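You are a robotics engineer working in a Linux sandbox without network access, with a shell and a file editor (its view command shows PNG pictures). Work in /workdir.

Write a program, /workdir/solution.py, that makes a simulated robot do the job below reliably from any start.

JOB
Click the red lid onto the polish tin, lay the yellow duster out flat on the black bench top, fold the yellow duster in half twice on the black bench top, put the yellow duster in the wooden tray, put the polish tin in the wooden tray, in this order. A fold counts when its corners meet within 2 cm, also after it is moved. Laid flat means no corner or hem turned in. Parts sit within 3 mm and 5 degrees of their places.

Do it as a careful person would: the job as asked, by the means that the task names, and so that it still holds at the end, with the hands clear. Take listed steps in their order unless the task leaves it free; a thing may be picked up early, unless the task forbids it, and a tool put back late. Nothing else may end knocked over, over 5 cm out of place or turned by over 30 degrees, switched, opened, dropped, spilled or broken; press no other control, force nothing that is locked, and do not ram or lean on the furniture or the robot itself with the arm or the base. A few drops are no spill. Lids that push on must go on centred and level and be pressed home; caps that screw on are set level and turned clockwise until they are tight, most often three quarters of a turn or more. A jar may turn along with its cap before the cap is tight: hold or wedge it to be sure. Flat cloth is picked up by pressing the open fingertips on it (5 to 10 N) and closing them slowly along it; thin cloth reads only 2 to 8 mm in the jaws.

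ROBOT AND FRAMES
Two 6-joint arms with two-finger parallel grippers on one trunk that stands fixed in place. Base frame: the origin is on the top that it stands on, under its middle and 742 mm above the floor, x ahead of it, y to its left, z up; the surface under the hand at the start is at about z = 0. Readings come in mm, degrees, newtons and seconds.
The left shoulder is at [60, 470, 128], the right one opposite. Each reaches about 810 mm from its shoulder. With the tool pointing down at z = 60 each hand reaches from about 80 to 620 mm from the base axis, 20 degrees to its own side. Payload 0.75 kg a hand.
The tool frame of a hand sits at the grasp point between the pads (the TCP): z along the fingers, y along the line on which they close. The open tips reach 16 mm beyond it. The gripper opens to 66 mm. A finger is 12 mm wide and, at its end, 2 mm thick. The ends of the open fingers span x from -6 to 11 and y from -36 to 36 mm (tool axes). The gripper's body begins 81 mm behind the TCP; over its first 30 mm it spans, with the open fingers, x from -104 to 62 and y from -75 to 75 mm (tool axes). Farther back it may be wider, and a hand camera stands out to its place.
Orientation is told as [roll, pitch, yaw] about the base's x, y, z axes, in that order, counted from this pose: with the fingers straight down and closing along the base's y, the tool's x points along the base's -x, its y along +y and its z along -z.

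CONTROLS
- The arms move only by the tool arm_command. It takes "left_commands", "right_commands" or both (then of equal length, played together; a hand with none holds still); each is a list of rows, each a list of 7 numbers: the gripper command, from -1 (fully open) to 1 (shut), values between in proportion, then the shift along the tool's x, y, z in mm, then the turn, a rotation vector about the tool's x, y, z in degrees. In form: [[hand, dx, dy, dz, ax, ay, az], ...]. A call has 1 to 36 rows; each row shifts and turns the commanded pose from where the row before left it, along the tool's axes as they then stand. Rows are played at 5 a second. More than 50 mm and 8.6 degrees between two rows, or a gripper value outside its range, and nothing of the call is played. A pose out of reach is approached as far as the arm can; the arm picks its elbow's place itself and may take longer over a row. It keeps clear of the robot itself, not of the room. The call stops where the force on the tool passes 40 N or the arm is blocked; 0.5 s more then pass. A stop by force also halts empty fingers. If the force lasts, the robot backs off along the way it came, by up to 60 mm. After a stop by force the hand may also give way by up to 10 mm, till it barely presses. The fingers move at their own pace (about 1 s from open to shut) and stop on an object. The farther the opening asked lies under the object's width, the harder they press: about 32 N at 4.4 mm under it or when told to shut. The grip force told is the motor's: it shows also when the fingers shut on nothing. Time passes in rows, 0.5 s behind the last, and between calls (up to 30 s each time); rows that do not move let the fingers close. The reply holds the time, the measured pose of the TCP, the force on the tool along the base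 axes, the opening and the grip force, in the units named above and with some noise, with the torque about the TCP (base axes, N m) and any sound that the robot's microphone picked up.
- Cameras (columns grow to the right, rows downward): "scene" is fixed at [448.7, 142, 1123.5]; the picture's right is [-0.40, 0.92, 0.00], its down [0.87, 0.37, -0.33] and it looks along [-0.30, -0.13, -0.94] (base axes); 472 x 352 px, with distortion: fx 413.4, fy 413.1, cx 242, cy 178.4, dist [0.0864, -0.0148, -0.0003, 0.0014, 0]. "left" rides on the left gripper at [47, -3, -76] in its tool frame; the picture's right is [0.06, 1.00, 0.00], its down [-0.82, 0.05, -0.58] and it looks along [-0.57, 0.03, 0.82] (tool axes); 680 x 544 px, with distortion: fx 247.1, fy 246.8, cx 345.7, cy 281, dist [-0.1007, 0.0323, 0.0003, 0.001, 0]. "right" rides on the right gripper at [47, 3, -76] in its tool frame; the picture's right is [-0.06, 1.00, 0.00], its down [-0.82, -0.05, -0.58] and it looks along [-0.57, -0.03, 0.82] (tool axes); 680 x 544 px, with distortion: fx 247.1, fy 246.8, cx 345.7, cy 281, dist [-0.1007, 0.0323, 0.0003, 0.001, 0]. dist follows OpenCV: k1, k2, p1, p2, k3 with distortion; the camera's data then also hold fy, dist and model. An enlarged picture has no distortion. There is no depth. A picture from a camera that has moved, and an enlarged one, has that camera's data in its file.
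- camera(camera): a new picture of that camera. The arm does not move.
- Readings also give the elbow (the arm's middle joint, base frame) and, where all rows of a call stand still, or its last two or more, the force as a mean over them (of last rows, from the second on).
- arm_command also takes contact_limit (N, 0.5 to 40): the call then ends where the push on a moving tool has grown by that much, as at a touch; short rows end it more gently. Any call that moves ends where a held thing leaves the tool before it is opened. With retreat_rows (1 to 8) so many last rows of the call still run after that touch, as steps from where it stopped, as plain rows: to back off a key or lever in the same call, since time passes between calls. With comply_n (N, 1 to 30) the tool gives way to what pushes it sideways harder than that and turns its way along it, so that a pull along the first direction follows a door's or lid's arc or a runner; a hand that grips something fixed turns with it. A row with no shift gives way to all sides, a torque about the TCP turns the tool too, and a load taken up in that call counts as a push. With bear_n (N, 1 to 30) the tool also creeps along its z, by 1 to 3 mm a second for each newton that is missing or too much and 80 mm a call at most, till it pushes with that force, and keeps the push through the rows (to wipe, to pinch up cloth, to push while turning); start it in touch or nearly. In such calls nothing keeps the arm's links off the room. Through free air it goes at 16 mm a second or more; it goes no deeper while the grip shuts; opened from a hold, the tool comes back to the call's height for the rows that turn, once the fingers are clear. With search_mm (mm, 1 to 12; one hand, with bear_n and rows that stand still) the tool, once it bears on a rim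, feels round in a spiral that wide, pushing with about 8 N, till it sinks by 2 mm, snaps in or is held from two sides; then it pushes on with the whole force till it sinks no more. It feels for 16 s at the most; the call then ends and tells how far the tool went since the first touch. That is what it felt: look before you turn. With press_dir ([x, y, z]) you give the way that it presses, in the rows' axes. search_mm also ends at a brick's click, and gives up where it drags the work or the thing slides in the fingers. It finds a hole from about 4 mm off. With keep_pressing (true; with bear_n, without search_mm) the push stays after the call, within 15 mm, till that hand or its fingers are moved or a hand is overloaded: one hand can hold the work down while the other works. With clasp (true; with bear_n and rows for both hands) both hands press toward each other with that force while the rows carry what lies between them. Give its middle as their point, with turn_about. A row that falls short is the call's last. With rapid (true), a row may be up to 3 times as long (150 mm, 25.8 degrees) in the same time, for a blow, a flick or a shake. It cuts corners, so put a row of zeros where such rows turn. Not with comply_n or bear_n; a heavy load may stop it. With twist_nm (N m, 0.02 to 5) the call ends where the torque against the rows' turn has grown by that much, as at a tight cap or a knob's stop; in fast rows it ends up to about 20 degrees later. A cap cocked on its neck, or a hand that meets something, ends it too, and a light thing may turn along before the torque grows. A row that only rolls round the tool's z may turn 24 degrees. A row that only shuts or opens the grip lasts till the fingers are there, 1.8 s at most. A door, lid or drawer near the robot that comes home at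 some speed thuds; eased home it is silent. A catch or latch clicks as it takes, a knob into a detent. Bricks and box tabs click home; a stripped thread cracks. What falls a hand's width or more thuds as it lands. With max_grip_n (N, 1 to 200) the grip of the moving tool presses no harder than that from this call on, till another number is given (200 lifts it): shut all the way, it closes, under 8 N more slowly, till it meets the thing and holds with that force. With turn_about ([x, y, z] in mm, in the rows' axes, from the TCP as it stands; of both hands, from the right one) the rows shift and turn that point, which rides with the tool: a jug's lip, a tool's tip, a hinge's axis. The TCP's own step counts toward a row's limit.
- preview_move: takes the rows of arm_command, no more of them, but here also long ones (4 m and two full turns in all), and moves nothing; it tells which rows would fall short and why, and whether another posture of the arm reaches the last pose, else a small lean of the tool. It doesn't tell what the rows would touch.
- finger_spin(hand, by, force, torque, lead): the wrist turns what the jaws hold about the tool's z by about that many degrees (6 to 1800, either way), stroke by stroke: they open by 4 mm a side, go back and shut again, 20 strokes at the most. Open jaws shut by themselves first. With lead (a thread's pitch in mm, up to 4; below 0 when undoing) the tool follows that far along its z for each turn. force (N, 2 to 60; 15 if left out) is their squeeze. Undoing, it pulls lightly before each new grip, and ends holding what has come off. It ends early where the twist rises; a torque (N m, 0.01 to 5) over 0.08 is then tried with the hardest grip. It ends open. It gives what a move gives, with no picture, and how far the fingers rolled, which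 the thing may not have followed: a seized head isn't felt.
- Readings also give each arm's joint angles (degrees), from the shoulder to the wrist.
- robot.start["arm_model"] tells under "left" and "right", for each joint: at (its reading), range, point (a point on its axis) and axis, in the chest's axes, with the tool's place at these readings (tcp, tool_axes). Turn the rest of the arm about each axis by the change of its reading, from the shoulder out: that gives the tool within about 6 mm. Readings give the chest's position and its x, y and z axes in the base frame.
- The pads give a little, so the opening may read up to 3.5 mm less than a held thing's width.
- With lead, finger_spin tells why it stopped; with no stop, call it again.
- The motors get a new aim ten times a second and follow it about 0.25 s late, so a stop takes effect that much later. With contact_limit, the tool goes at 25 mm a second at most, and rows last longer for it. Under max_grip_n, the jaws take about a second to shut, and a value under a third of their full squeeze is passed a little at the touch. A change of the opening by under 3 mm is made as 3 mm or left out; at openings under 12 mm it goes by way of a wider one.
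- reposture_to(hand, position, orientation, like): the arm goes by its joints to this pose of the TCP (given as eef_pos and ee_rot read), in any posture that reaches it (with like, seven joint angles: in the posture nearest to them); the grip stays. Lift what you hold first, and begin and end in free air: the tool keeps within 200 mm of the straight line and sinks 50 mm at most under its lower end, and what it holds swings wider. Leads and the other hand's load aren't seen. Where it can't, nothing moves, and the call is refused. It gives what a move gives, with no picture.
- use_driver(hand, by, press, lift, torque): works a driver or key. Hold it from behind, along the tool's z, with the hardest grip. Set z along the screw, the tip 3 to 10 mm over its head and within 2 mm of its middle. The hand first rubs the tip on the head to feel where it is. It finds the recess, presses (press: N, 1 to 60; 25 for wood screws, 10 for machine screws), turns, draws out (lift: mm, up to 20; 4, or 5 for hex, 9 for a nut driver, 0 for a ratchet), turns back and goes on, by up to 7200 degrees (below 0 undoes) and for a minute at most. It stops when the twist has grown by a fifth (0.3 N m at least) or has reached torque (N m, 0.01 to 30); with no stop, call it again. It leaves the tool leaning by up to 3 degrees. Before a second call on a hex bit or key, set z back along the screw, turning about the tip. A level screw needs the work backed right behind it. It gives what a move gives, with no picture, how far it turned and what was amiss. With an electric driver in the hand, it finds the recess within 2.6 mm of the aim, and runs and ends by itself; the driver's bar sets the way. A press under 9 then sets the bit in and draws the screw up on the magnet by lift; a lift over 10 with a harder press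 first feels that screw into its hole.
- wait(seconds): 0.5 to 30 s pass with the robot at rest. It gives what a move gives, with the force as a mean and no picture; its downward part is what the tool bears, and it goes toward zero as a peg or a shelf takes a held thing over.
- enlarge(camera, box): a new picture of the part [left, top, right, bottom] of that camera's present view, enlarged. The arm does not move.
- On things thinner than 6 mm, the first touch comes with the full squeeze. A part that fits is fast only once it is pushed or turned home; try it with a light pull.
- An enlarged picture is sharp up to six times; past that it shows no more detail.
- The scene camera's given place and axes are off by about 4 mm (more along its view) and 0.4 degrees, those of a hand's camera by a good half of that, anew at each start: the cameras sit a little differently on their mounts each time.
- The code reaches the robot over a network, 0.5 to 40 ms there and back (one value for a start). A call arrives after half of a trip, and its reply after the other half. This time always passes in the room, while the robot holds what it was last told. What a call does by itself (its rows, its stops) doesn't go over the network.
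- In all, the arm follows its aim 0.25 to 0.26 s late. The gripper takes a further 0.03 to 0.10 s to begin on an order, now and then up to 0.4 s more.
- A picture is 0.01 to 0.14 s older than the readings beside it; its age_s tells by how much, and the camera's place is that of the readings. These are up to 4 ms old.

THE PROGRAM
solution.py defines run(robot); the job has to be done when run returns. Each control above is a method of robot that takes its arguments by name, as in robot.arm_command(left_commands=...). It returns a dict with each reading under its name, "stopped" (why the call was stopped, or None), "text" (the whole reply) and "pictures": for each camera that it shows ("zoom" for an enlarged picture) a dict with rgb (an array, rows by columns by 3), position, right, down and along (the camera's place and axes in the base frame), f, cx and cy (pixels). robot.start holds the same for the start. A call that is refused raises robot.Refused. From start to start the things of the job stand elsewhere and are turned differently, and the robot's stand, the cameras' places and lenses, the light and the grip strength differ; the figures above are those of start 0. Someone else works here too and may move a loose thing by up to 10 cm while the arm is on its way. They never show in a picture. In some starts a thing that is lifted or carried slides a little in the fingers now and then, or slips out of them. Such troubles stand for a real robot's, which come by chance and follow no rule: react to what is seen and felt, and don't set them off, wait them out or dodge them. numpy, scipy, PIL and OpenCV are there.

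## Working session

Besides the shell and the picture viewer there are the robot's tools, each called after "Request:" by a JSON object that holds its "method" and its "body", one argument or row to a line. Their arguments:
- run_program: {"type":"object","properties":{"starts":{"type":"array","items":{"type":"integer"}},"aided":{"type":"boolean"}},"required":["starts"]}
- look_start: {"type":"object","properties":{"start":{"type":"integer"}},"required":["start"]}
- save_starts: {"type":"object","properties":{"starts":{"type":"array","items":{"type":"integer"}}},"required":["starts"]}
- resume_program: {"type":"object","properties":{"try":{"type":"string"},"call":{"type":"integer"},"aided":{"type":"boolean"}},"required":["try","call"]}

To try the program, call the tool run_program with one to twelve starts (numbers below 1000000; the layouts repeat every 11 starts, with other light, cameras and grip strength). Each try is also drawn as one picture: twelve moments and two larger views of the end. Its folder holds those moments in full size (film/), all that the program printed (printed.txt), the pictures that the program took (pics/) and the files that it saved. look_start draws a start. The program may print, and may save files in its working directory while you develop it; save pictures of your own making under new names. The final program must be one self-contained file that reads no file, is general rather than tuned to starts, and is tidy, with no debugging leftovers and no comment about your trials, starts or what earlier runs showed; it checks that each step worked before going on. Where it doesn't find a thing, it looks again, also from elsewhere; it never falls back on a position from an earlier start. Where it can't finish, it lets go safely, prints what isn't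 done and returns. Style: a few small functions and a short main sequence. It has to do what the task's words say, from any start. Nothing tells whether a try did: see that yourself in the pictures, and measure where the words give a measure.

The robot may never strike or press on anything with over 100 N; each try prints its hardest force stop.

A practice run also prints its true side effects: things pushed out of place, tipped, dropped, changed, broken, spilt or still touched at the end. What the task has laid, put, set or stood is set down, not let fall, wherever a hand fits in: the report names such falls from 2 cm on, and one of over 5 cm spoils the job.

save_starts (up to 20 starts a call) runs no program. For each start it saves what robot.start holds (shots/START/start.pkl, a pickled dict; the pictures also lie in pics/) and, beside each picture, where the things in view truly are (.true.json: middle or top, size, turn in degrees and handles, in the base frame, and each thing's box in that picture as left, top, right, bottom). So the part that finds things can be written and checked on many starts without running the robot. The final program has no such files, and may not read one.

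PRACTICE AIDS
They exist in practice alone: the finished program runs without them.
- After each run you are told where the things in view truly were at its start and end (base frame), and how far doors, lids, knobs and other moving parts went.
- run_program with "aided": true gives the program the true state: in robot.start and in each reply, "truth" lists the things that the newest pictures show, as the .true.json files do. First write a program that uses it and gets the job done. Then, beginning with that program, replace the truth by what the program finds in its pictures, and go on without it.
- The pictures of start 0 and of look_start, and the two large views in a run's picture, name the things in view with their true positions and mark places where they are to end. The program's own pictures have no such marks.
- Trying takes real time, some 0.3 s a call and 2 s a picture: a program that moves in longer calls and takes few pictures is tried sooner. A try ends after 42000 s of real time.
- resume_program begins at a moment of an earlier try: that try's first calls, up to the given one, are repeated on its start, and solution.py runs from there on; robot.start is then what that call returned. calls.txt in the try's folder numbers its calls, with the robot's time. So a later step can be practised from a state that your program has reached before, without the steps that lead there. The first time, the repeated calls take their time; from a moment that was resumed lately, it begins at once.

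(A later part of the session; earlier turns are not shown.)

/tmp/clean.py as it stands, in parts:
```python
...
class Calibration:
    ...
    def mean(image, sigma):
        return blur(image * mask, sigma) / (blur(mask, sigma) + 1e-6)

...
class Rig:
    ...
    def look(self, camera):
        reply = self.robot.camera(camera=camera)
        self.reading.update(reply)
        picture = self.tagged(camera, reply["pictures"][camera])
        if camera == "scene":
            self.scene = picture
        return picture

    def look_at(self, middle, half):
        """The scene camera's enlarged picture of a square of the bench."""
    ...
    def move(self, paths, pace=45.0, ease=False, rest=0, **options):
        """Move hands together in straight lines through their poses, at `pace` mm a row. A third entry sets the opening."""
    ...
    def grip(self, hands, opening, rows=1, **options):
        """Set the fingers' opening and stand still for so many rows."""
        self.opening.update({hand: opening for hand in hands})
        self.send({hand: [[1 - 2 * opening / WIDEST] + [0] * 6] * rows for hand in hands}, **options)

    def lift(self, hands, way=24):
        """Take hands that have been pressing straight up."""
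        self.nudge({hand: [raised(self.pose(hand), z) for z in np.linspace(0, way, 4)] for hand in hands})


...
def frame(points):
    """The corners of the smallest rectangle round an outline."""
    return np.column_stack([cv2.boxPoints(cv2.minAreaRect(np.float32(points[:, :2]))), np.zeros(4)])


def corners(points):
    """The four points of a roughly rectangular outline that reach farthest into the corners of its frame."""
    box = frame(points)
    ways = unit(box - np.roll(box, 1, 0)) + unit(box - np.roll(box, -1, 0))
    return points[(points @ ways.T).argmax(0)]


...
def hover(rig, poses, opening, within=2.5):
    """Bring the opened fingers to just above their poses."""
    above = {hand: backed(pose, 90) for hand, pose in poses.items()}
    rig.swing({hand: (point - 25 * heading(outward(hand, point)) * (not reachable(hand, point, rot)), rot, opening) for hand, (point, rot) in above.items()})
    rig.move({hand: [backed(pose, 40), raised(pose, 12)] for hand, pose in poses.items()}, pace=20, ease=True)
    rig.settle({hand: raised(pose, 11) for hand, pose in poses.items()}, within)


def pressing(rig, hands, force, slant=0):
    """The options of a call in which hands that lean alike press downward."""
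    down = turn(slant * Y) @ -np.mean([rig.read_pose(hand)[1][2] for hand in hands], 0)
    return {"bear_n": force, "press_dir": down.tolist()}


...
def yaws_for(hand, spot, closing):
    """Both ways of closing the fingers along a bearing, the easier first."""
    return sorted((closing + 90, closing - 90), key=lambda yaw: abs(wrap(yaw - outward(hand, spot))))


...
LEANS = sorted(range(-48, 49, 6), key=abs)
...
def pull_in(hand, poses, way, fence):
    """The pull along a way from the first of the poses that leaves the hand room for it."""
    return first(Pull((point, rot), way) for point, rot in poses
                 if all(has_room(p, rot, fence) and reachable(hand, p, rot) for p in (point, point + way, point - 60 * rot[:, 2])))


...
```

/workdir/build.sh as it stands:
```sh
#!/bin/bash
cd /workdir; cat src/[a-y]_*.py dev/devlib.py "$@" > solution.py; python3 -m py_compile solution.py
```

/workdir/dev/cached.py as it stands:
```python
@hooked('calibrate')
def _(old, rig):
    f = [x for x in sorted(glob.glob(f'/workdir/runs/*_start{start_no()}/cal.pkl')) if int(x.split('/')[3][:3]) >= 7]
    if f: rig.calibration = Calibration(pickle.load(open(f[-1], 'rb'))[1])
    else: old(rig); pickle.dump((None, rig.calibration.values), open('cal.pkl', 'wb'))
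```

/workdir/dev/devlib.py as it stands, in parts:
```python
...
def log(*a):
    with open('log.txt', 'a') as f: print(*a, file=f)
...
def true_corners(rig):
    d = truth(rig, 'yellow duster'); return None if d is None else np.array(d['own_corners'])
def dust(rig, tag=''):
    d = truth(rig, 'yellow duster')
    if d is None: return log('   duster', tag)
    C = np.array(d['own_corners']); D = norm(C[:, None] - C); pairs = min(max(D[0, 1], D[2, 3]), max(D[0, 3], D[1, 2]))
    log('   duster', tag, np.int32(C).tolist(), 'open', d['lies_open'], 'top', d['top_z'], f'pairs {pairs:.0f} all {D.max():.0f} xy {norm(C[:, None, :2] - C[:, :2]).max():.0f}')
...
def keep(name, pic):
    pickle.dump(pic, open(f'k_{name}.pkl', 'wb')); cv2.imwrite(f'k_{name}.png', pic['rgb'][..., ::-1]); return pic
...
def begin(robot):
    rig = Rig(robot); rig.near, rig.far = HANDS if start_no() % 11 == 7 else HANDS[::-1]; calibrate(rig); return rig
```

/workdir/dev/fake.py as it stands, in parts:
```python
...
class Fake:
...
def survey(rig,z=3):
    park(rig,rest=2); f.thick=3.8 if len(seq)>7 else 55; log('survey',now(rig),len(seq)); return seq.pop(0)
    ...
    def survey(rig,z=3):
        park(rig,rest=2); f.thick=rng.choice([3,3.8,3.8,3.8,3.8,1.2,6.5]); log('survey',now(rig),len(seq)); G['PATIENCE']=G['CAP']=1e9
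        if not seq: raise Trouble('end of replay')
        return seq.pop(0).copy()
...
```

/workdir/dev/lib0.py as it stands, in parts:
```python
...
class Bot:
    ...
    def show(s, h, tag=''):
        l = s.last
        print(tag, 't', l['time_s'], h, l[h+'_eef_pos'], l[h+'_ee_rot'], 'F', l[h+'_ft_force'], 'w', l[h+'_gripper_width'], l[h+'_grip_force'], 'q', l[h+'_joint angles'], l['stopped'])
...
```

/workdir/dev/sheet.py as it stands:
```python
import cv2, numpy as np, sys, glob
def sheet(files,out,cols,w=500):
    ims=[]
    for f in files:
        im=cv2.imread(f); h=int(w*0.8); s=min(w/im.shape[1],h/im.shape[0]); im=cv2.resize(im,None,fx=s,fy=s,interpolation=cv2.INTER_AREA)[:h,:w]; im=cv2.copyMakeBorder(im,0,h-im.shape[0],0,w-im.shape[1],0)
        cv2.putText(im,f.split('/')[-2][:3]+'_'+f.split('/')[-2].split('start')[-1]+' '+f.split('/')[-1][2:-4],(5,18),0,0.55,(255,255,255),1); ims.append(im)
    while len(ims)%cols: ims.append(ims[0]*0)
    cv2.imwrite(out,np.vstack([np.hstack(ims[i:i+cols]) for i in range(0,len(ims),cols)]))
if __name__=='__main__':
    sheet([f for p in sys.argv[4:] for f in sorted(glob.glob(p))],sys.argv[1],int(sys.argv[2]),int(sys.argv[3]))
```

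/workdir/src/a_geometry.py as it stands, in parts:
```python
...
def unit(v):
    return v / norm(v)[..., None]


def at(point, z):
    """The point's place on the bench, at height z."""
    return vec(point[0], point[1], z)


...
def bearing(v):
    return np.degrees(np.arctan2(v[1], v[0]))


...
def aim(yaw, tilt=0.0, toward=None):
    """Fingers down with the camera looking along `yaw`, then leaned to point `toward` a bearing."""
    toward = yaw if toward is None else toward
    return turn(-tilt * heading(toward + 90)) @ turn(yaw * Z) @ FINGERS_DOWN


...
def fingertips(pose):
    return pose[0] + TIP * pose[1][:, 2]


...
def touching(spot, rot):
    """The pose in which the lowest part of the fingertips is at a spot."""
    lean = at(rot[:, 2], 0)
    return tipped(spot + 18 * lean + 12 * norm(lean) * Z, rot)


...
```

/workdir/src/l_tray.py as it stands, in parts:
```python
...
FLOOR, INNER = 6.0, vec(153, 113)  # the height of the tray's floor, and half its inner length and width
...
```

```bash
cd /workdir; cat src/i_flatten.py; sed -n 1,237p src/a_geometry.py | grep -n "^def \|^class \|^[A-Z_, ]* = " 
```

```text
# ---------------------------------------------------------------- laying the duster out

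PATIENCE = 2400.0  # after so many seconds the duster is not laid out any more
LEANS = sorted(range(-48, 49, 6), key=abs)
Pull = namedtuple("Pull", "pose way")  # shut fingers press in a pose and are drawn along a way


def fetch(rig, points, height):
    """Grab the heap where it is nearest to the free bench and draw it out there. Where the hand has left it."""
    hand, s = rig.near, side(rig.near)
    inner = min(20, 0.2 * np.sqrt(area(points)))
    spots = [spot for spot in Map(points.mean(0), 200, 5).places.reshape(-1, 3) if depth(points, spot) > inner]
    spot = min(spots, key=lambda spot: abs(spot[0] - 230) + 0.3 * abs(spot[1] - 200 * s) + 5 * max(0, 150 - norm(spot + 25 * X)))
    yaw, toward = (0, -140 * s) if spot[0] < 30 else (outward(hand, spot),) * 2
    pose = first(pose for lean in range(24, 60, 4) for pose in [tipped(at(spot, height), aim(yaw, lean, toward))] if reachable(hand, *pose))
    if pose is None:
        raise Trouble("the duster is out of reach")
    porch = vec(np.clip(spot[0], 80, 400), 230 * s, 220), aim(bearing(-pose[1][:, 0]))
    rig.swing({hand: porch})
    rig.move({hand: [backed(pose, 130)]})
    if undisturbed(rig):
        rig.move({hand: [pose]}, pace=25)
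        rig.grip([hand], 0)
    rig.move({hand: [backed(pose, 130), raised(porch, 110)]}, pace=35)
    if rig.opening[hand] == 0 and holds_cloth(rig, hand):
        trail(rig, hand, vec(240, 400 * s, 380), vec(240, 10 * s, 0))
    return vec(240, 10 * s, 0)


def draw_out(rig, points, held, pinch, skip):
    """Hang the duster from a corner, or else from the tip farthest from where it was last held. Where the hand has left it."""
    hand, s = rig.near, side(rig.near)
    found, likeness = kinks(points)
    worth = norm(points[found] - held) * (0.3 + likeness) * (bends(points, 16)[found] > 0)
    poses = (reaching(hand, spot, yaw, (yaw, yaw + 180), range(0, 48, 2))
             for tip in points[found[np.roll(np.argsort(-worth), -skip)]]
             for closing in bearing(points[norm(points - tip) < 45].mean(0) - tip) + vec(0, 45, -45)
             for spot in [pinch_spot(points, tip, closing, pinch.opening, 2)] if spot is not None
             for yaw in yaws_for(hand, spot, closing)[:1])
    pose = first(poses)
    if pose is None:
        return fetch(rig, points, 6)
    hover(rig, {hand: pose}, pinch.opening)
    if not pinch_up(rig, {hand: pose}, pinch):
        return held
    trail(rig, hand, vec(135, -10 * s, 425), vec(360, 410 * s, 0))
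    return vec(360, 410 * s, 0)


def sheet_drape(rig, edge, way, overhang):
    """How the duster is lifted by an edge and laid down along a way.

    Backward its tail is drawn up over the bench's front. Forward the held corners may be let go beyond it, where they hang out.
    """
    outside = unit(np.cross(edge.b - edge.a, Z))
    head, drag = (BACK, 70) if way[0] < 0 else (BACK + SIDE + overhang, 24 + overhang)
    touch = vec(head, (LANE + edge.length / 2) * side(rig.near), 0) - (SIDE + drag) * way
    return Drape((edge.a + edge.b) / 2, outside, wrap(bearing(way) - bearing(outside)), touch, SIDE, drag)


def choices(rig, points, laid, repeats):
    """Each edge with each way of laying it down and their worth, the best first.

    A short edge that was held last is seldom a hem, and a turned-in hem stays in as long as it runs along the way.
    Only a duster that is nearly open and held by a true side keeps enough weight on the bench to hang over its front.
    """
    found, nearly = [], cover(points) > 0.78
    for edge in flawed_sides(points) if cover(points) > 0.97 else edges(points):
        for way, weight in ((-X, 0.3 if nearly else 1.0), (X, 1.0)):
            drape = sheet_drape(rig, edge, way, OVERHANG * (nearly and edge.worth > 0.3))
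            weight *= np.interp(edge.length, (270, 300), (0.35, 0.8)) if drape.facing @ laid > 0.85 else 1
            weight *= 0.75 ** repeats if abs(drape.twist) < 45 else 1
            found += [(edge.worth * weight, edge, drape)] * int(abs(drape.twist) < 125)
    return sorted(found, key=lambda choice: -choice[0])


def awkward(plan):
    """Whether a hand would have to pinch leaning at the back of the bench, where its hold is least sure."""
    point, rot = plan.pinch
    return point[0] < 155 and rot[2, 2] > -0.945


def plan_sheet(rig, points, edge, drape, opening, margin):
    """The plans of both hands, which close along the corners' diagonals where they can; None if that is out of reach."""
    ends = sorted((edge.a, edge.b), key=lambda end: side(rig.near) * (turn(drape.twist * Z) @ end)[1])
    plans = {}
    for hand, end in zip((rig.far, rig.near), ends):
        options = (plan_hand(hand, drape, spot, closing, yaw, opening, 1 + (edge.length - norm(edge.b - edge.a)) / 2)
                   for slant in (45, 65, 90, -45, 0)
                   for closing in [bearing(drape.facing) + slant * np.sign(np.cross(drape.facing, end - drape.middle)[2])]
                   for spot in [pinch_spot(points, points[norm(points - end).argmin()], closing, opening, margin)] if spot is not None
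                   for yaw in yaws_for(hand, spot, closing))
        plans[hand] = first(options, awkward)
        if plans[hand] is None:
            return None
    return plans, drape


def slidable(start, end):
    """Whether a fingertip can be pressed down at one spot and slid to another."""
    return start[0] < FRONT and not any(x < FOOT[0] and abs(y) > FOOT[1] for x, y, _ in np.linspace(start, end, 20))


def pull_in(hand, poses, way, fence):
    """The pull along a way from the first of the poses that leaves the hand room for it."""
    return first(Pull((point, rot), way) for point, rot in poses
                 if all(has_room(p, rot, fence) and reachable(hand, p, rot) for p in (point, point + way, point - 60 * rot[:, 2])))


def pull(hand, points, tip, way, fence):
    """The pull in which the shut fingers draw a tip of the outline along a way; None if they cannot."""
    spot = tip + 10 * unit(points[norm(points - tip) < 16].mean(0) - tip)
    poses = (touching(spot, aim(yaw, lean)) for lean in LEANS for yaw in outward(hand, spot + way) + vec(0, 45, -45, 90, -90))
    return pull_in(hand, poses, way, fence) if slidable(spot, spot + way) else None


def corner_pull(hand, points, corner, fence):
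    """The pull that draws a wrinkled corner out to its place."""
    if corner.sharp and norm(corner.place - corner.tip) < 55:
        return pull(hand, points, corner.tip, corner.place - corner.tip + 8 * corner.out, fence)
    return None


def corner_stroke(hand, points, corner, fence):
    """The pull in which one fingertip holds the cloth down while the other irons a curled corner outward.

    This is for the front corners: those at the back are mostly turned under, and would only be creased.
    """
    spot, roll = corner.place - max(57, 2 * corner.short + 14) * corner.out, turn(ROCK / 2 * np.cross(corner.out, Z))
    poses = (touching(spot, roll @ aim(yaw, lean)) for lean in LEANS for yaw in yaws_for(hand, spot, bearing(corner.out)))
    return pull_in(hand, poses, WIDEST / 2 * corner.out, fence) if corner.out[0] > 0.3 and corner.short < 54 and corner.place[0] < FRONT + 12 else None


def mendings(points, mend, least):
    """For each hand, what mends the worst corner on its side that has at least such a flaw."""
    square, found = whole_square(points), {}
    middle = np.mean([corner.place for corner in square], 0)
    for corner in sorted(square, key=flaw):
        hand = "left" if corner.out[1] > 0 else "right"
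        if flaw(corner) > least and (option := mend(hand, points, corner, (middle, side(hand) * Y))):
            found[hand] = option
    return found


def tail_pulls(rig, points):
    """The pulls on the rear corners that bring the duster back from over the bench's front, and square to it."""
    tips = {hand: points[(points @ (side(hand) * Y - X)).argmax()] for hand in HANDS}
    span, middle, s = tips["left"] - tips["right"], sum(tips.values()) / 2, side(rig.near)
    spread = 3 + (norm(span) - span[1]) / 2
    inward = -s * max(0, s * tips[rig.near][1] + spread + 8 - FOOT[1])
    found = {hand: pull(hand, points, tip, vec(BACK - 10 - tip[0], inward + spread * side(hand), 0), (middle, side(hand) * Y)) for hand, tip in tips.items()}
    if span[1] < 170 or abs(span[0]) > 0.45 * span[1] or not all(found.values()):
        tips = {rig.near: points[points[:, 0].argmin()]}
        found = {hand: pull(hand, points, tip, vec(max(BACK - 10 - tip[0], -110), 0, 0), None) for hand, tip in tips.items()}
    return found if all(found.values()) and max(tip[0] for tip in tips.values()) > BACK + 6 else {}


def press_on(rig, pulls):
    """Set the shut fingers on the duster where their pulls begin. True if it still lay there."""
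    hover(rig, {hand: pose for hand, (pose, _) in pulls.items()}, 0.0, 1.5)
    there = undisturbed(rig)
    if there:
        rig.move({hand: [raised(pose, 2)] for hand, (pose, _) in pulls.items()}, pace=8)
    return there


def tug(rig, pulls):
    """Press the shut fingers on the duster and draw them along the bench."""
    if press_on(rig, pulls):
        shares = np.r_[0, 0, 0, np.linspace(0, 1, 4 + int(max(norm(way) for _, way in pulls.values()) / 12)), 1]
        rig.nudge({hand: [(point + share * way, rot) for share in shares] for hand, ((point, rot), way) in pulls.items()}, **pressing(rig, pulls, 4))
    rig.lift(pulls, 60)


def iron(rig, pulls):
    """Press the shut fingers on the duster and spread them, so that the outer one of each hand sweeps along its way."""
    if press_on(rig, pulls):
        press = pressing(rig, pulls, 4)
        rig.grip(pulls, 0, 5, keep_pressing=True, **press)
        for before, after in ((0, WIDEST / 2), (WIDEST / 2, WIDEST)):
            slide_fingers(rig, {hand: -unit(way) for hand, (_, way) in pulls.items()}, before, after, {**press, "keep_pressing": True})
    rig.lift(pulls, 60)


def bring_over(rig, points):
    """Pinch the duster where it lies on the tray's side, and draw it out on the free bench."""
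    hand, s = rig.far, side(rig.near)
    spots = Map(points.mean(0), 80, 8).places.reshape(-1, 3)
    spot = max(spots, key=lambda spot: depth(points, spot))
    pose = reaching(hand, at(spot, FLOOR), outward(hand, spot))
    if pose is None:
        raise Trouble("the duster is out of reach")
    hover(rig, {hand: raised(pose, 30)}, 56, 6)
    if undisturbed(rig) and pinch_up(rig, {hand: pose}, Pinch(56, 12)):
        trail(rig, hand, vec(260, -30 * s, 340), vec(260, 170 * s, 0))


def touch_up(rig, points, done):
    """Do on the bench what the duster needs before it is judged, and note it among what is `done` since it was lifted. True if there was something."""
    if done.count("tail") < 1 + (cover(points) > 0.7) and points[:, 0].max() > FRONT + 7 and (pulls := tail_pulls(rig, points)):
        tug(rig, pulls)
        done.append("tail")
        return True
    square = whole_square(points) if cover(points) > 0.9 else []
    mendable = all(corner.sharp or corner.out[0] > 0 for corner in square)
    for name, mend, least, act in (("ears", corner_stroke, 20, iron), ("wrinkles", corner_pull, 10, tug),
                                   ("curls", corner_stroke, 11, iron), ("last wrinkles", corner_pull, 12, tug)):
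        if square and name not in done and (mendable or act is iron) and (pulls := mendings(points, mend, least)):
            act(rig, pulls)
            done.append(name)
            return True
    return False


def lay_out(rig):
    """Hang the duster from ever better tips and edges till it lies flat. Its outline."""
    held, laid, drawn, misses, repeats, done = np.zeros(3), np.zeros(3), False, 0, 0, []
    for number in count():
        points = survey(rig)
        if number and touch_up(rig, points, done):
            continue
        done = []
        if number and is_flat(points, np.interp(PATIENCE - rig.reading["time_s"], (100, 500), (8, 0))):
            return points
        if rig.reading["time_s"] > PATIENCE:
            raise Trouble("the time for laying the duster out is up")
        if rig.front and points[:, 0].min() > rig.front:
            raise Trouble("the duster has fallen off the bench")
        if points[:, 1].mean() * side(rig.far) > 60:
            bring_over(rig, points)
            continue
        if not 60 < points[:, 0].mean() < 400:
            held, laid, drawn = fetch(rig, survey(rig, 20), 15 - 4 * (number % 3)), np.zeros(3), False
            continue
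        pinch = Pinch(48 + 3 * (misses % 4), 11 + 2 * (misses % 3), thinnest=EMPTY if misses else 1.65)
        least = 0.03 if drawn or cover(points) > 0.6 else 0.3 if cover(points) > 0.33 else np.inf
        plans = (plan_sheet(rig, points, edge, drape, pinch.opening, 5 + 2 * (misses % 4))
                 for worth, edge, drape in choices(rig, points, laid, repeats)[misses // 3:][:8] if worth > least)
        found = first(plans, lambda option: misses and any(map(awkward, option[0].values())))
        if found is None:
            before, held = held, draw_out(rig, points, held, pinch, misses // 2)
            laid, drawn, misses, repeats = np.zeros(3), held is not before, (misses + 1) * (held is before), 0
        elif lift_and_lay(rig, found[0], pinch):
            laid = turn(found[1].twist * Z) @ found[1].facing
            held, drawn, misses, repeats = found[1].touch + SIDE * laid, False, 0, (repeats + 1) * (abs(found[1].twist) < 45)
        else:
            misses += 1
15:HANDS = ("left", "right")
16:SHOULDER = {"left": np.array([60.0, 470, 128]), "right": np.array([60.0, -470, 128])}
17:UPPER_ARM, FOREARM, TOOL = np.array([60.0, 0, 300]), np.array([0.0, 0, 300]), 200.0
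18:JOINT_LOW, JOINT_HIGH = (-165, -95, 36, -165, -95, -160), (165, 66, 168, 165, 118, 160)
19:X, Y, Z = np.eye(3)
20:FINGERS_DOWN = np.diag([-1.0, 1, -1])
21:FLANGE = np.array([[0.0, 0, 1], [0, 1, 0], [-1, 0, 0]])
22:TIP = 16.0  # the fingertips reach this far beyond the tool point
23:WIDEST = 66.0
24:BODY = np.array([(x, y, z) for x in (-104, -62, -20, 20, 62) for y in (-75, -38, 0, 38, 75) for z in (-81, -130)], float)
27:class Trouble(Exception):
33:def vec(*values):
37:def norm(v):
41:def unit(v):
45:def at(point, z):
50:def turn(rotation_vector):
54:def turn_between(a, b):
59:def bearing(v):
63:def heading(angle):
67:def wrap(angle):
71:def aim(yaw, tilt=0.0, toward=None):
77:def outward(hand, point):
81:def forward(hand, q):
90:def inverse(hand, point, rot, roll=0.0):
106:def reachable(hand, point, rot):
111:def fingertips(pose):
115:def tipped(tip, rot):
119:def touching(spot, rot):
125:def backed(pose, way):
129:def raised(pose, way):
133:def has_room(point, rot, fence=None):
140:def reaching(hand, spot, yaw, towards=(), leans=range(0, 80, 4), fence=None, tilt=np.zeros(3)):
152:def lens(picture):
157:def camera_axes(picture):
161:def placed(picture, position, axes):
165:def project(picture, points):
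177:def rays(picture, pixels):
183:def on_level(picture, pixels, z=0.0):
189:class Map:
209:def blur(image, sigma):
213:def disc(radius):
217:def patches(mask, least=1):
223:def outline(mask):
228:def past_fingers(picture):
```

```bash
cd /workdir; ls runs | tail -30; cat dev/zooms.py; cat dev/stages.py; tail -n 12 runs/069_start301/calls.txt | cut -c1-200; sed -n 296,335p runs/069_start301/calls.txt | cut -c1-160
```

```text
067_start261
068_start262
068_start263
068_start264
068_start265
068_start266
068_start267
068_start268
068_start269
068_start270
068_start271
068_start272
068_start273
069_start300
069_start301
069_start302
069_start303
069_start305
069_start306
069_start307
069_start308
069_start309
069_start310
069_start311
069_start312
070_start301
071_start301
072_start301
073_start301
074_start301
import glob,cv2,numpy as np,sys
out,cols,w=sys.argv[1],int(sys.argv[2]),int(sys.argv[3]); tiles=[]
for spec in sys.argv[4:]:
    d,a,b=spec.split(':')
    z=sorted(glob.glob(f'runs/{d}/pics/*_zoom.png'),key=lambda p:int(p.split('/')[-1].split('_')[0]))
    for p in z[int(a):int(b) if b else None]:
        im=cv2.imread(p); im=cv2.resize(im,(w,int(w*im.shape[0]/im.shape[1])),interpolation=cv2.INTER_AREA); h=int(w*0.75)
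        t=np.zeros((h,w,3),np.uint8); t[:min(h,im.shape[0])]=im[:h]
        cv2.putText(t,d[-3:]+' '+p.split('/')[-1][:-9],(5,20),0,0.6,(0,0,255),2); tiles.append(t)
while len(tiles)%cols: tiles.append(tiles[0]*0)
cv2.imwrite(out,np.vstack([np.hstack(tiles[i:i+cols]) for i in range(0,len(tiles),cols)]))
"""contact sheets of the flat / strip / packet stage of clean runs"""
import glob,cv2,numpy as np,sys,json,runpy
G=runpy.run_path('/workdir/solution.py')['run'].__globals__
def load(p):
    d=json.load(open(p[:-4]+'.json')); d={k:(np.array(v,float) if isinstance(v,list) else v) for k,v in d.items()}; d['rgb']=cv2.imread(p)[...,::-1].copy(); d['camera']='scene'; return d
rows={'flat':[],'strip':[],'packet':[]}
for d in sorted(glob.glob(f'runs/{sys.argv[1]}_*')):
    z=sorted(glob.glob(d+'/pics/*_zoom.png'),key=lambda p:int(p.split('/')[-1].split('_')[0]))[4:]; S=[]
    for p in z:
        P=G['find_duster'](load(p))
        if P is None: S.append('?'); continue
        P=G['evened'](P); s=np.sort(G['sides'](G['frame'](P))[:2]); full=G['area'](P)/s.prod()
        S.append('F' if G['cover'](P)>0.93 else 'S' if full>0.88 and abs(s[0]-157)<25 and s[1]>290 else 'P' if full>0.85 and s[1]<185 and s[0]>135 else '.')
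    S=''.join(S); print(d,S)
    k=S.rfind('FS'); j=S.find('P',k)
    for name,i in (('flat',k),('strip',k+1),('packet',j)):
        im=cv2.imread(z[i]); w=480; h=360; im=cv2.resize(im,(w,int(w*im.shape[0]/im.shape[1])),interpolation=cv2.INTER_AREA)
        t=np.zeros((h,w,3),np.uint8); t[:min(h,im.shape[0])]=im[:h]; cv2.putText(t,d[-3:]+' '+z[i].split('/')[-1][:-9],(5,20),0,0.6,(0,0,255),2); rows[name].append(t)
for name,T in rows.items():
    while len(T)%4: T.append(T[0]*0)
    cv2.imwrite(f'v/{name}.png',np.vstack([np.hstack(T[i:i+4]) for i in range(0,len(T),4)]))
368 524.0 s arm_command
369 525.4 s arm_command
370 526.7 s arm_command
371 529.7 s arm_command
372 531.6 s arm_command
373 532.5 s arm_command
374 533.5 s arm_command
375 535.2 s arm_command
376 535.2 s camera
377 536.0 s camera
378 536.0 s camera
379 536.0 s enlarge
296 435.2 s arm_command
297 437.3 s arm_command
298 438.1 s arm_command
299 441.4 s arm_command
300 441.4 s camera
301 441.5 s enlarge
302 441.5 s camera
303 444.8 s arm_command
304 446.3 s arm_command
305 446.3 s camera
306 447.5 s arm_command
307 451.8 s arm_command
308 452.7 s arm_command
309 453.9 s arm_command
310 454.8 s arm_command
311 457.7 s arm_command
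312 457.8 s camera
313 457.8 s enlarge
314 457.8 s camera
315 461.3 s arm_command
316 463.0 s arm_command
317 463.9 s arm_command
318 464.6 s arm_command
319 465.5 s arm_command
320 465.5 s camera
321 466.7 s arm_command
322 469.2 s arm_command
323 471.4 s arm_command
324 477.1 s arm_command
325 480.4 s arm_command
326 482.7 s arm_command
327 486.4 s arm_command
328 486.4 s camera
329 486.5 s enlarge
330 486.5 s camera
331 487.3 s camera
332 488.1 s camera
333 488.1 s camera
334 488.1 s enlarge
335 489.3 s arm_command
```

```bash
cd /workdir; python3 dev/zooms.py v/z.png 3 640 069_start301:-2:-1 069_start307:-2:-1 069_start305:-2:-1 069_start300:-2:-1 069_start302:-2:-1 069_start303:-2:-1; ls runs/072_start301 runs/074_start301
```

```text
runs/072_start301:
calls.txt
film
film.png
k_01lie.pkl
k_01lie.png
k_02down.pkl
k_02down.png
k_02hang.pkl
k_02hang.png
k_02lie.pkl
k_02lie.png
k_02shut.pkl
k_02shut.png
k_03lie.pkl
k_03lie.png
k_04lie.pkl
k_04lie.png
k_05lie.pkl
k_05lie.png
k_c_tray.pkl
k_c_tray.png
k_d_patted.pkl
k_d_patted.png
log.txt
pics
printed.txt
solution.py
t_01lie.pkl
t_02lie.pkl
t_03lie.pkl
t_04lie.pkl
t_05lie.pkl

runs/074_start301:
calls.txt
film
film.png
k_01lie.pkl
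k_01lie.png
k_02down.pkl
k_02down.png
k_02hang.pkl
k_02hang.png
k_02lie.pkl
k_02lie.png
k_02shut.pkl
k_02shut.png
k_03lie.pkl
k_03lie.png
k_04lie.pkl
k_04lie.png
k_c_tray.pkl
k_c_tray.png
log.txt
pics
printed.txt
solution.py
t_01lie.pkl
t_02lie.pkl
t_03lie.pkl
t_04lie.pkl
```

View /workdir/v/z.png

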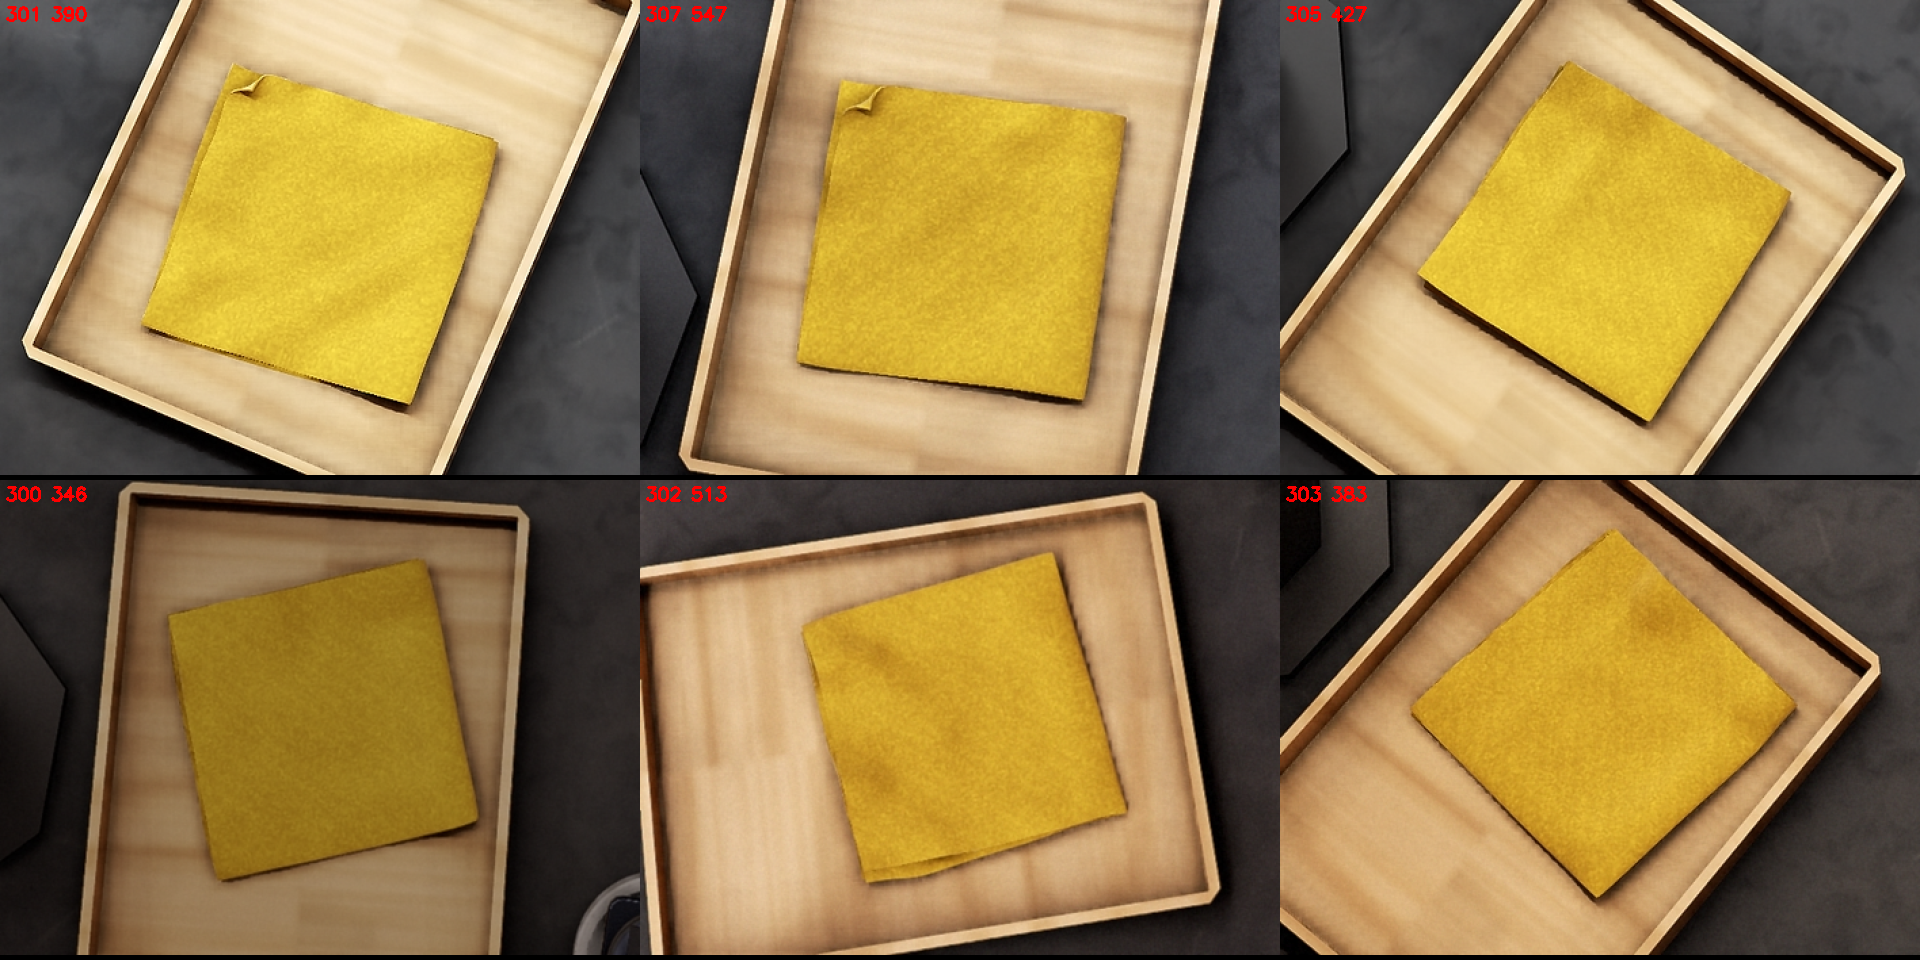

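```bash
cd /workdir; cat > dev/e41.py <<'E'
def close_up(rig, tag):
    C = true_corners(rig); keep(tag, rig.look_at(at(C.mean(0), 10), 60)); rig.look('scene'); dust(rig, tag)
def pat(rig, points, way, level, inside=12, force=4, rows=5, height=10):
    quad = corners(points); tip = quad[(quad @ way).argmax()]; out = unit(tip - quad.mean(0))
    spot = at(tip - 46 * out, level + height)
    poses = (touching(spot, aim(yaw, lean)) for lean in LEANS for yaw in yaws_for(rig.far, spot, bearing(out)))
    (point, rot), way = pull_in(rig.far, poses, (46 - inside) * out, None)
    log('   pat', tip, out, fingertips((point, rot)))
    hover(rig, {rig.far: (point, rot)}, 0.0, 1.5)
    rig.move({rig.far: [(point, rot)]}, pace=8); show(rig, 'down', [rig.far]); rig.look('scene'); dust(rig, 'down')
    rig.move({rig.far: [(point + way, rot)]}, pace=8); show(rig, 'skimmed', [rig.far]); rig.look('scene'); dust(rig, 'skimmed')
    rig.grip([rig.far], 0, rows, **pressing(rig, [rig.far], force)); show(rig, 'pressed', [rig.far]); rig.look('scene'); dust(rig, 'pressed')
    rig.lift([rig.far], 60)
def run(robot):
    rig = begin(robot); log('T', time.time()); rig.front = 410
    points = survey(rig, 10); close_up(rig, 'a'); way = unit(true_corners(rig).mean(0) - frame(points).mean(0))
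    for k, (inside, force, rows, height) in enumerate(((12, 4, 5, 10), (8, 4, 5, 8), (8, 4, 5, 6))):
        pat(rig, points, way, FLOOR, inside, force, rows, height); points = survey(rig, 10); close_up(rig, f'b_{k}')
    log('T', time.time())
E
./build.sh dev/full.py dev/cached.py dev/e41.py; python3 dev/fake.py 4 2>&1 | tail -3
```

```text
    C = true_corners(rig); keep(tag, rig.look_at(at(C.mean(0), 10), 60)); rig.look('scene'); dust(rig, tag)
                                                    ^^^^^^
AttributeError: 'NoneType' object has no attribute 'mean'
```

Request:
{"method": "resume_program", "body": {
  "try": "069_start301",
  "call": 329,
  "aided": true
}}

```text
start 301: the program ran to its end; ended at 527 s after 61 calls; force stops 0; side effects: none; picture: runs/075_start301/film.png
truly, at the start (base frame, mm): polish tin middle [314.0, -193.0, 18.0], turned 44.0 degrees; polish tin lid middle [216.0, -525.0, 7.0], turned -7.0 degrees; yellow duster middle [-140.0, -101.0, 24.0], its own corners [[-86.0, -123.0, 1.0], [-107.0, 2.0, 2.0], [-109.0, -140.0, 25.0], [-179.0, -208.0, 1.0]], 19% lying open; black bench top top [90.0, -100.0, 0.0], turned 90.0 degrees; wooden tray top [213.0, 179.0, 6.0], turned 85.0 degrees; wooden tray middle [213.0, 179.0, 14.0], turned 85.0 degrees
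truly, at the end (base frame, mm): polish tin middle [282.0, -542.0, 18.0], turned -2.0 degrees; polish tin lid middle [282.0, -542.0, 33.0], turned 9.0 degrees; yellow duster middle [225.0, 223.0, 10.0], its own corners [[287.0, 290.0, 7.0], [291.0, 281.0, 35.0], [292.0, 289.0, 30.0], [290.0, 290.0, 12.0]], 26% lying open; black bench top top [90.0, -100.0, 0.0], turned 90.0 degrees; wooden tray top [213.0, 183.0, 6.0], turned 85.0 degrees; wooden tray middle [213.0, 183.0, 14.0], turned 85.0 degrees
```

```bash
cd /workdir; cut -c1-260 runs/075_start301/log.txt; python3 dev/sheet.py v/z.png 4 480 'runs/075_start301/k_a.png' 'runs/075_start301/k_b_*.png'
```

```text
T 1798864357.4949813
   duster LIE 1 t=486 cover=0.257 sides=[155.1 155.3 156.  154.7] frame=[160.2 162.7] [[254, 254, 7], [243, 238, 26], [256, 255, 19], [255, 253, 11]] open 0.27 top 26.0 pairs 23 all 27 xy 21
   duster a [[254, 254, 7], [243, 238, 26], [256, 255, 19], [255, 253, 11]] open 0.27 top 26.0 pairs 23 all 27 xy 21
   pat [257.4 256.8   0. ] [0.7 0.7 0. ] [224.9 224.2  16. ]
   down t=493 left tip=[225.3 224.8  17.5] z=[0.0, -0.0, -1.0] F=[-0.1, -0.7, 2.0] w=0.0 q=[-55.2   0.6 129.6  -2.2  49.2 -10.4] 
   duster down [[254, 254, 7], [243, 238, 26], [256, 255, 19], [255, 253, 11]] open 0.27 top 26.0 pairs 23 all 27 xy 21
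   skimmed t=495 left tip=[249.1 248.6  16.2] z=[-0.0, 0.0, -1.0] F=[2.3, -4.2, -3.3] w=0.0 q=[-48.7   0.2 130.4  -2.2  48.9  -3.8] 
   duster skimmed [[254, 254, 7], [256, 252, 17], [257, 256, 13], [256, 253, 9]] open 0.27 top 23.0 pairs 6 all 10 xy 4
   pressed t=496 left tip=[250.8 247.5  12.8] z=[0.01, -0.01, -1.0] F=[-0.1, -1.1, 2.6] w=0.0 q=[-48.6   0.5 130.9  -2.2  47.4  -3.6] 
   duster pressed [[254, 254, 7], [258, 251, 10], [257, 256, 9], [256, 253, 8]] open 0.27 top 23.0 pairs 5 all 6 xy 5
   duster LIE 2 t=501 cover=0.257 sides=[155.3 155.6 154.6 156.5] frame=[160.5 162.8] [[253, 255, 7], [251, 247, 27], [256, 255, 19], [255, 253, 11]] open 0.27 top 27.0 pairs 12 all 22 xy 9
   duster b_0 [[253, 255, 7], [251, 247, 27], [256, 255, 19], [255, 253, 11]] open 0.27 top 27.0 pairs 12 all 22 xy 9
   pat [257.2 257.5   0. ] [0.7 0.7 0. ] [224.8 224.8  14. ]
   down t=508 left tip=[223.9 225.2  13.6] z=[-0.0, -0.0, -1.0] F=[-0.6, -1.4, 1.5] w=0.0 q=[-55.3   0.9 130.1  -2.4  48.3 -10.9] 
   duster down [[253, 255, 7], [247, 243, 33], [256, 256, 19], [255, 253, 10]] open 0.27 top 33.0 pairs 21 all 29 xy 16
   skimmed t=509 left tip=[249.5 252.1  12.5] z=[-0.0, 0.0, -1.0] F=[1.3, -4.1, -1.5] w=0.0 q=[-48.1   0.4 131.1  -2.4  48.3  -3.5] 
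   duster skimmed [[274, 276, 7], [270, 266, 31], [277, 278, 18], [276, 275, 11]] open 0.26 top 31.0 pairs 19 all 26 xy 14
   pressed t=511 left tip=[250.7 251.9  10.9] z=[0.0, -0.01, -1.0] F=[-0.8, -0.5, 9.7] w=0.0 q=[-47.9   0.4 131.5  -2.4  47.2  -3.2] 
   duster pressed [[275, 276, 7], [272, 267, 28], [278, 277, 17], [277, 274, 10]] open 0.25 top 28.0 pairs 16 all 23 xy 12
   duster LIE 3 t=515 cover=0.259 sides=[156.7 155.7 155.  156.7] frame=[161.1 163.3] [[273, 279, 7], [270, 271, 28], [276, 280, 18], [275, 277, 10]] open 0.26 top 28.0 pairs 15 all 23 xy 11
   duster b_1 [[273, 279, 7], [270, 271, 28], [276, 280, 18], [275, 277, 10]] open 0.26 top 28.0 pairs 15 all 23 xy 11
   pat [277.8 282.    0. ] [0.7 0.7 0. ] [245.6 249.2  12. ]
   down t=520 left tip=[244.8 249.8  11.5] z=[-0.0, 0.0, -1.0] F=[0.3, -0.7, 4.7] w=0.0 q=[-49.2   0.3 131.4  -2.3  47.9  -5.4] 
   duster down [[273, 278, 7], [269, 269, 29], [275, 279, 20], [275, 276, 12]] open 0.26 top 29.0 pairs 15 all 24 xy 12
   skimmed t=522 left tip=[270.9 273.1  11.8] z=[0.0, -0.01, -1.0] F=[1.3, -4.3, 0.6] w=0.0 q=[-42.    0.2 131.6  -2.5  47.5   2.4] 
   duster skimmed [[285, 287, 7], [293, 278, 29], [290, 286, 28], [289, 287, 13]] open 0.26 top 29.0 pairs 9 all 25 xy 12
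   pressed t=523 left tip=[273.1 272.4  11. ] z=[0.01, -0.02, -1.0] F=[-0.5, -1.4, 9.9] w=0.0 q=[-41.9   0.2 131.8  -2.4  46.4   2.5] 
   duster pressed [[287, 287, 7], [295, 278, 28], [293, 286, 27], [291, 287, 11]] open 0.26 top 28.0 pairs 8 all 24 xy 12
   duster LIE 4 t=527 cover=0.253 sides=[151.6 156.1 154.9 147.8] frame=[163.8 162.3] [[287, 290, 7], [291, 281, 35], [292, 289, 30], [290, 290, 12]] open 0.26 top 35.0 pairs 9 all 30 xy 10
   duster b_2 [[287, 290, 7], [291, 281, 35], [292, 289, 30], [290, 290, 12]] open 0.26 top 35.0 pairs 9 all 30 xy 10
T 1798864441.6930535
```

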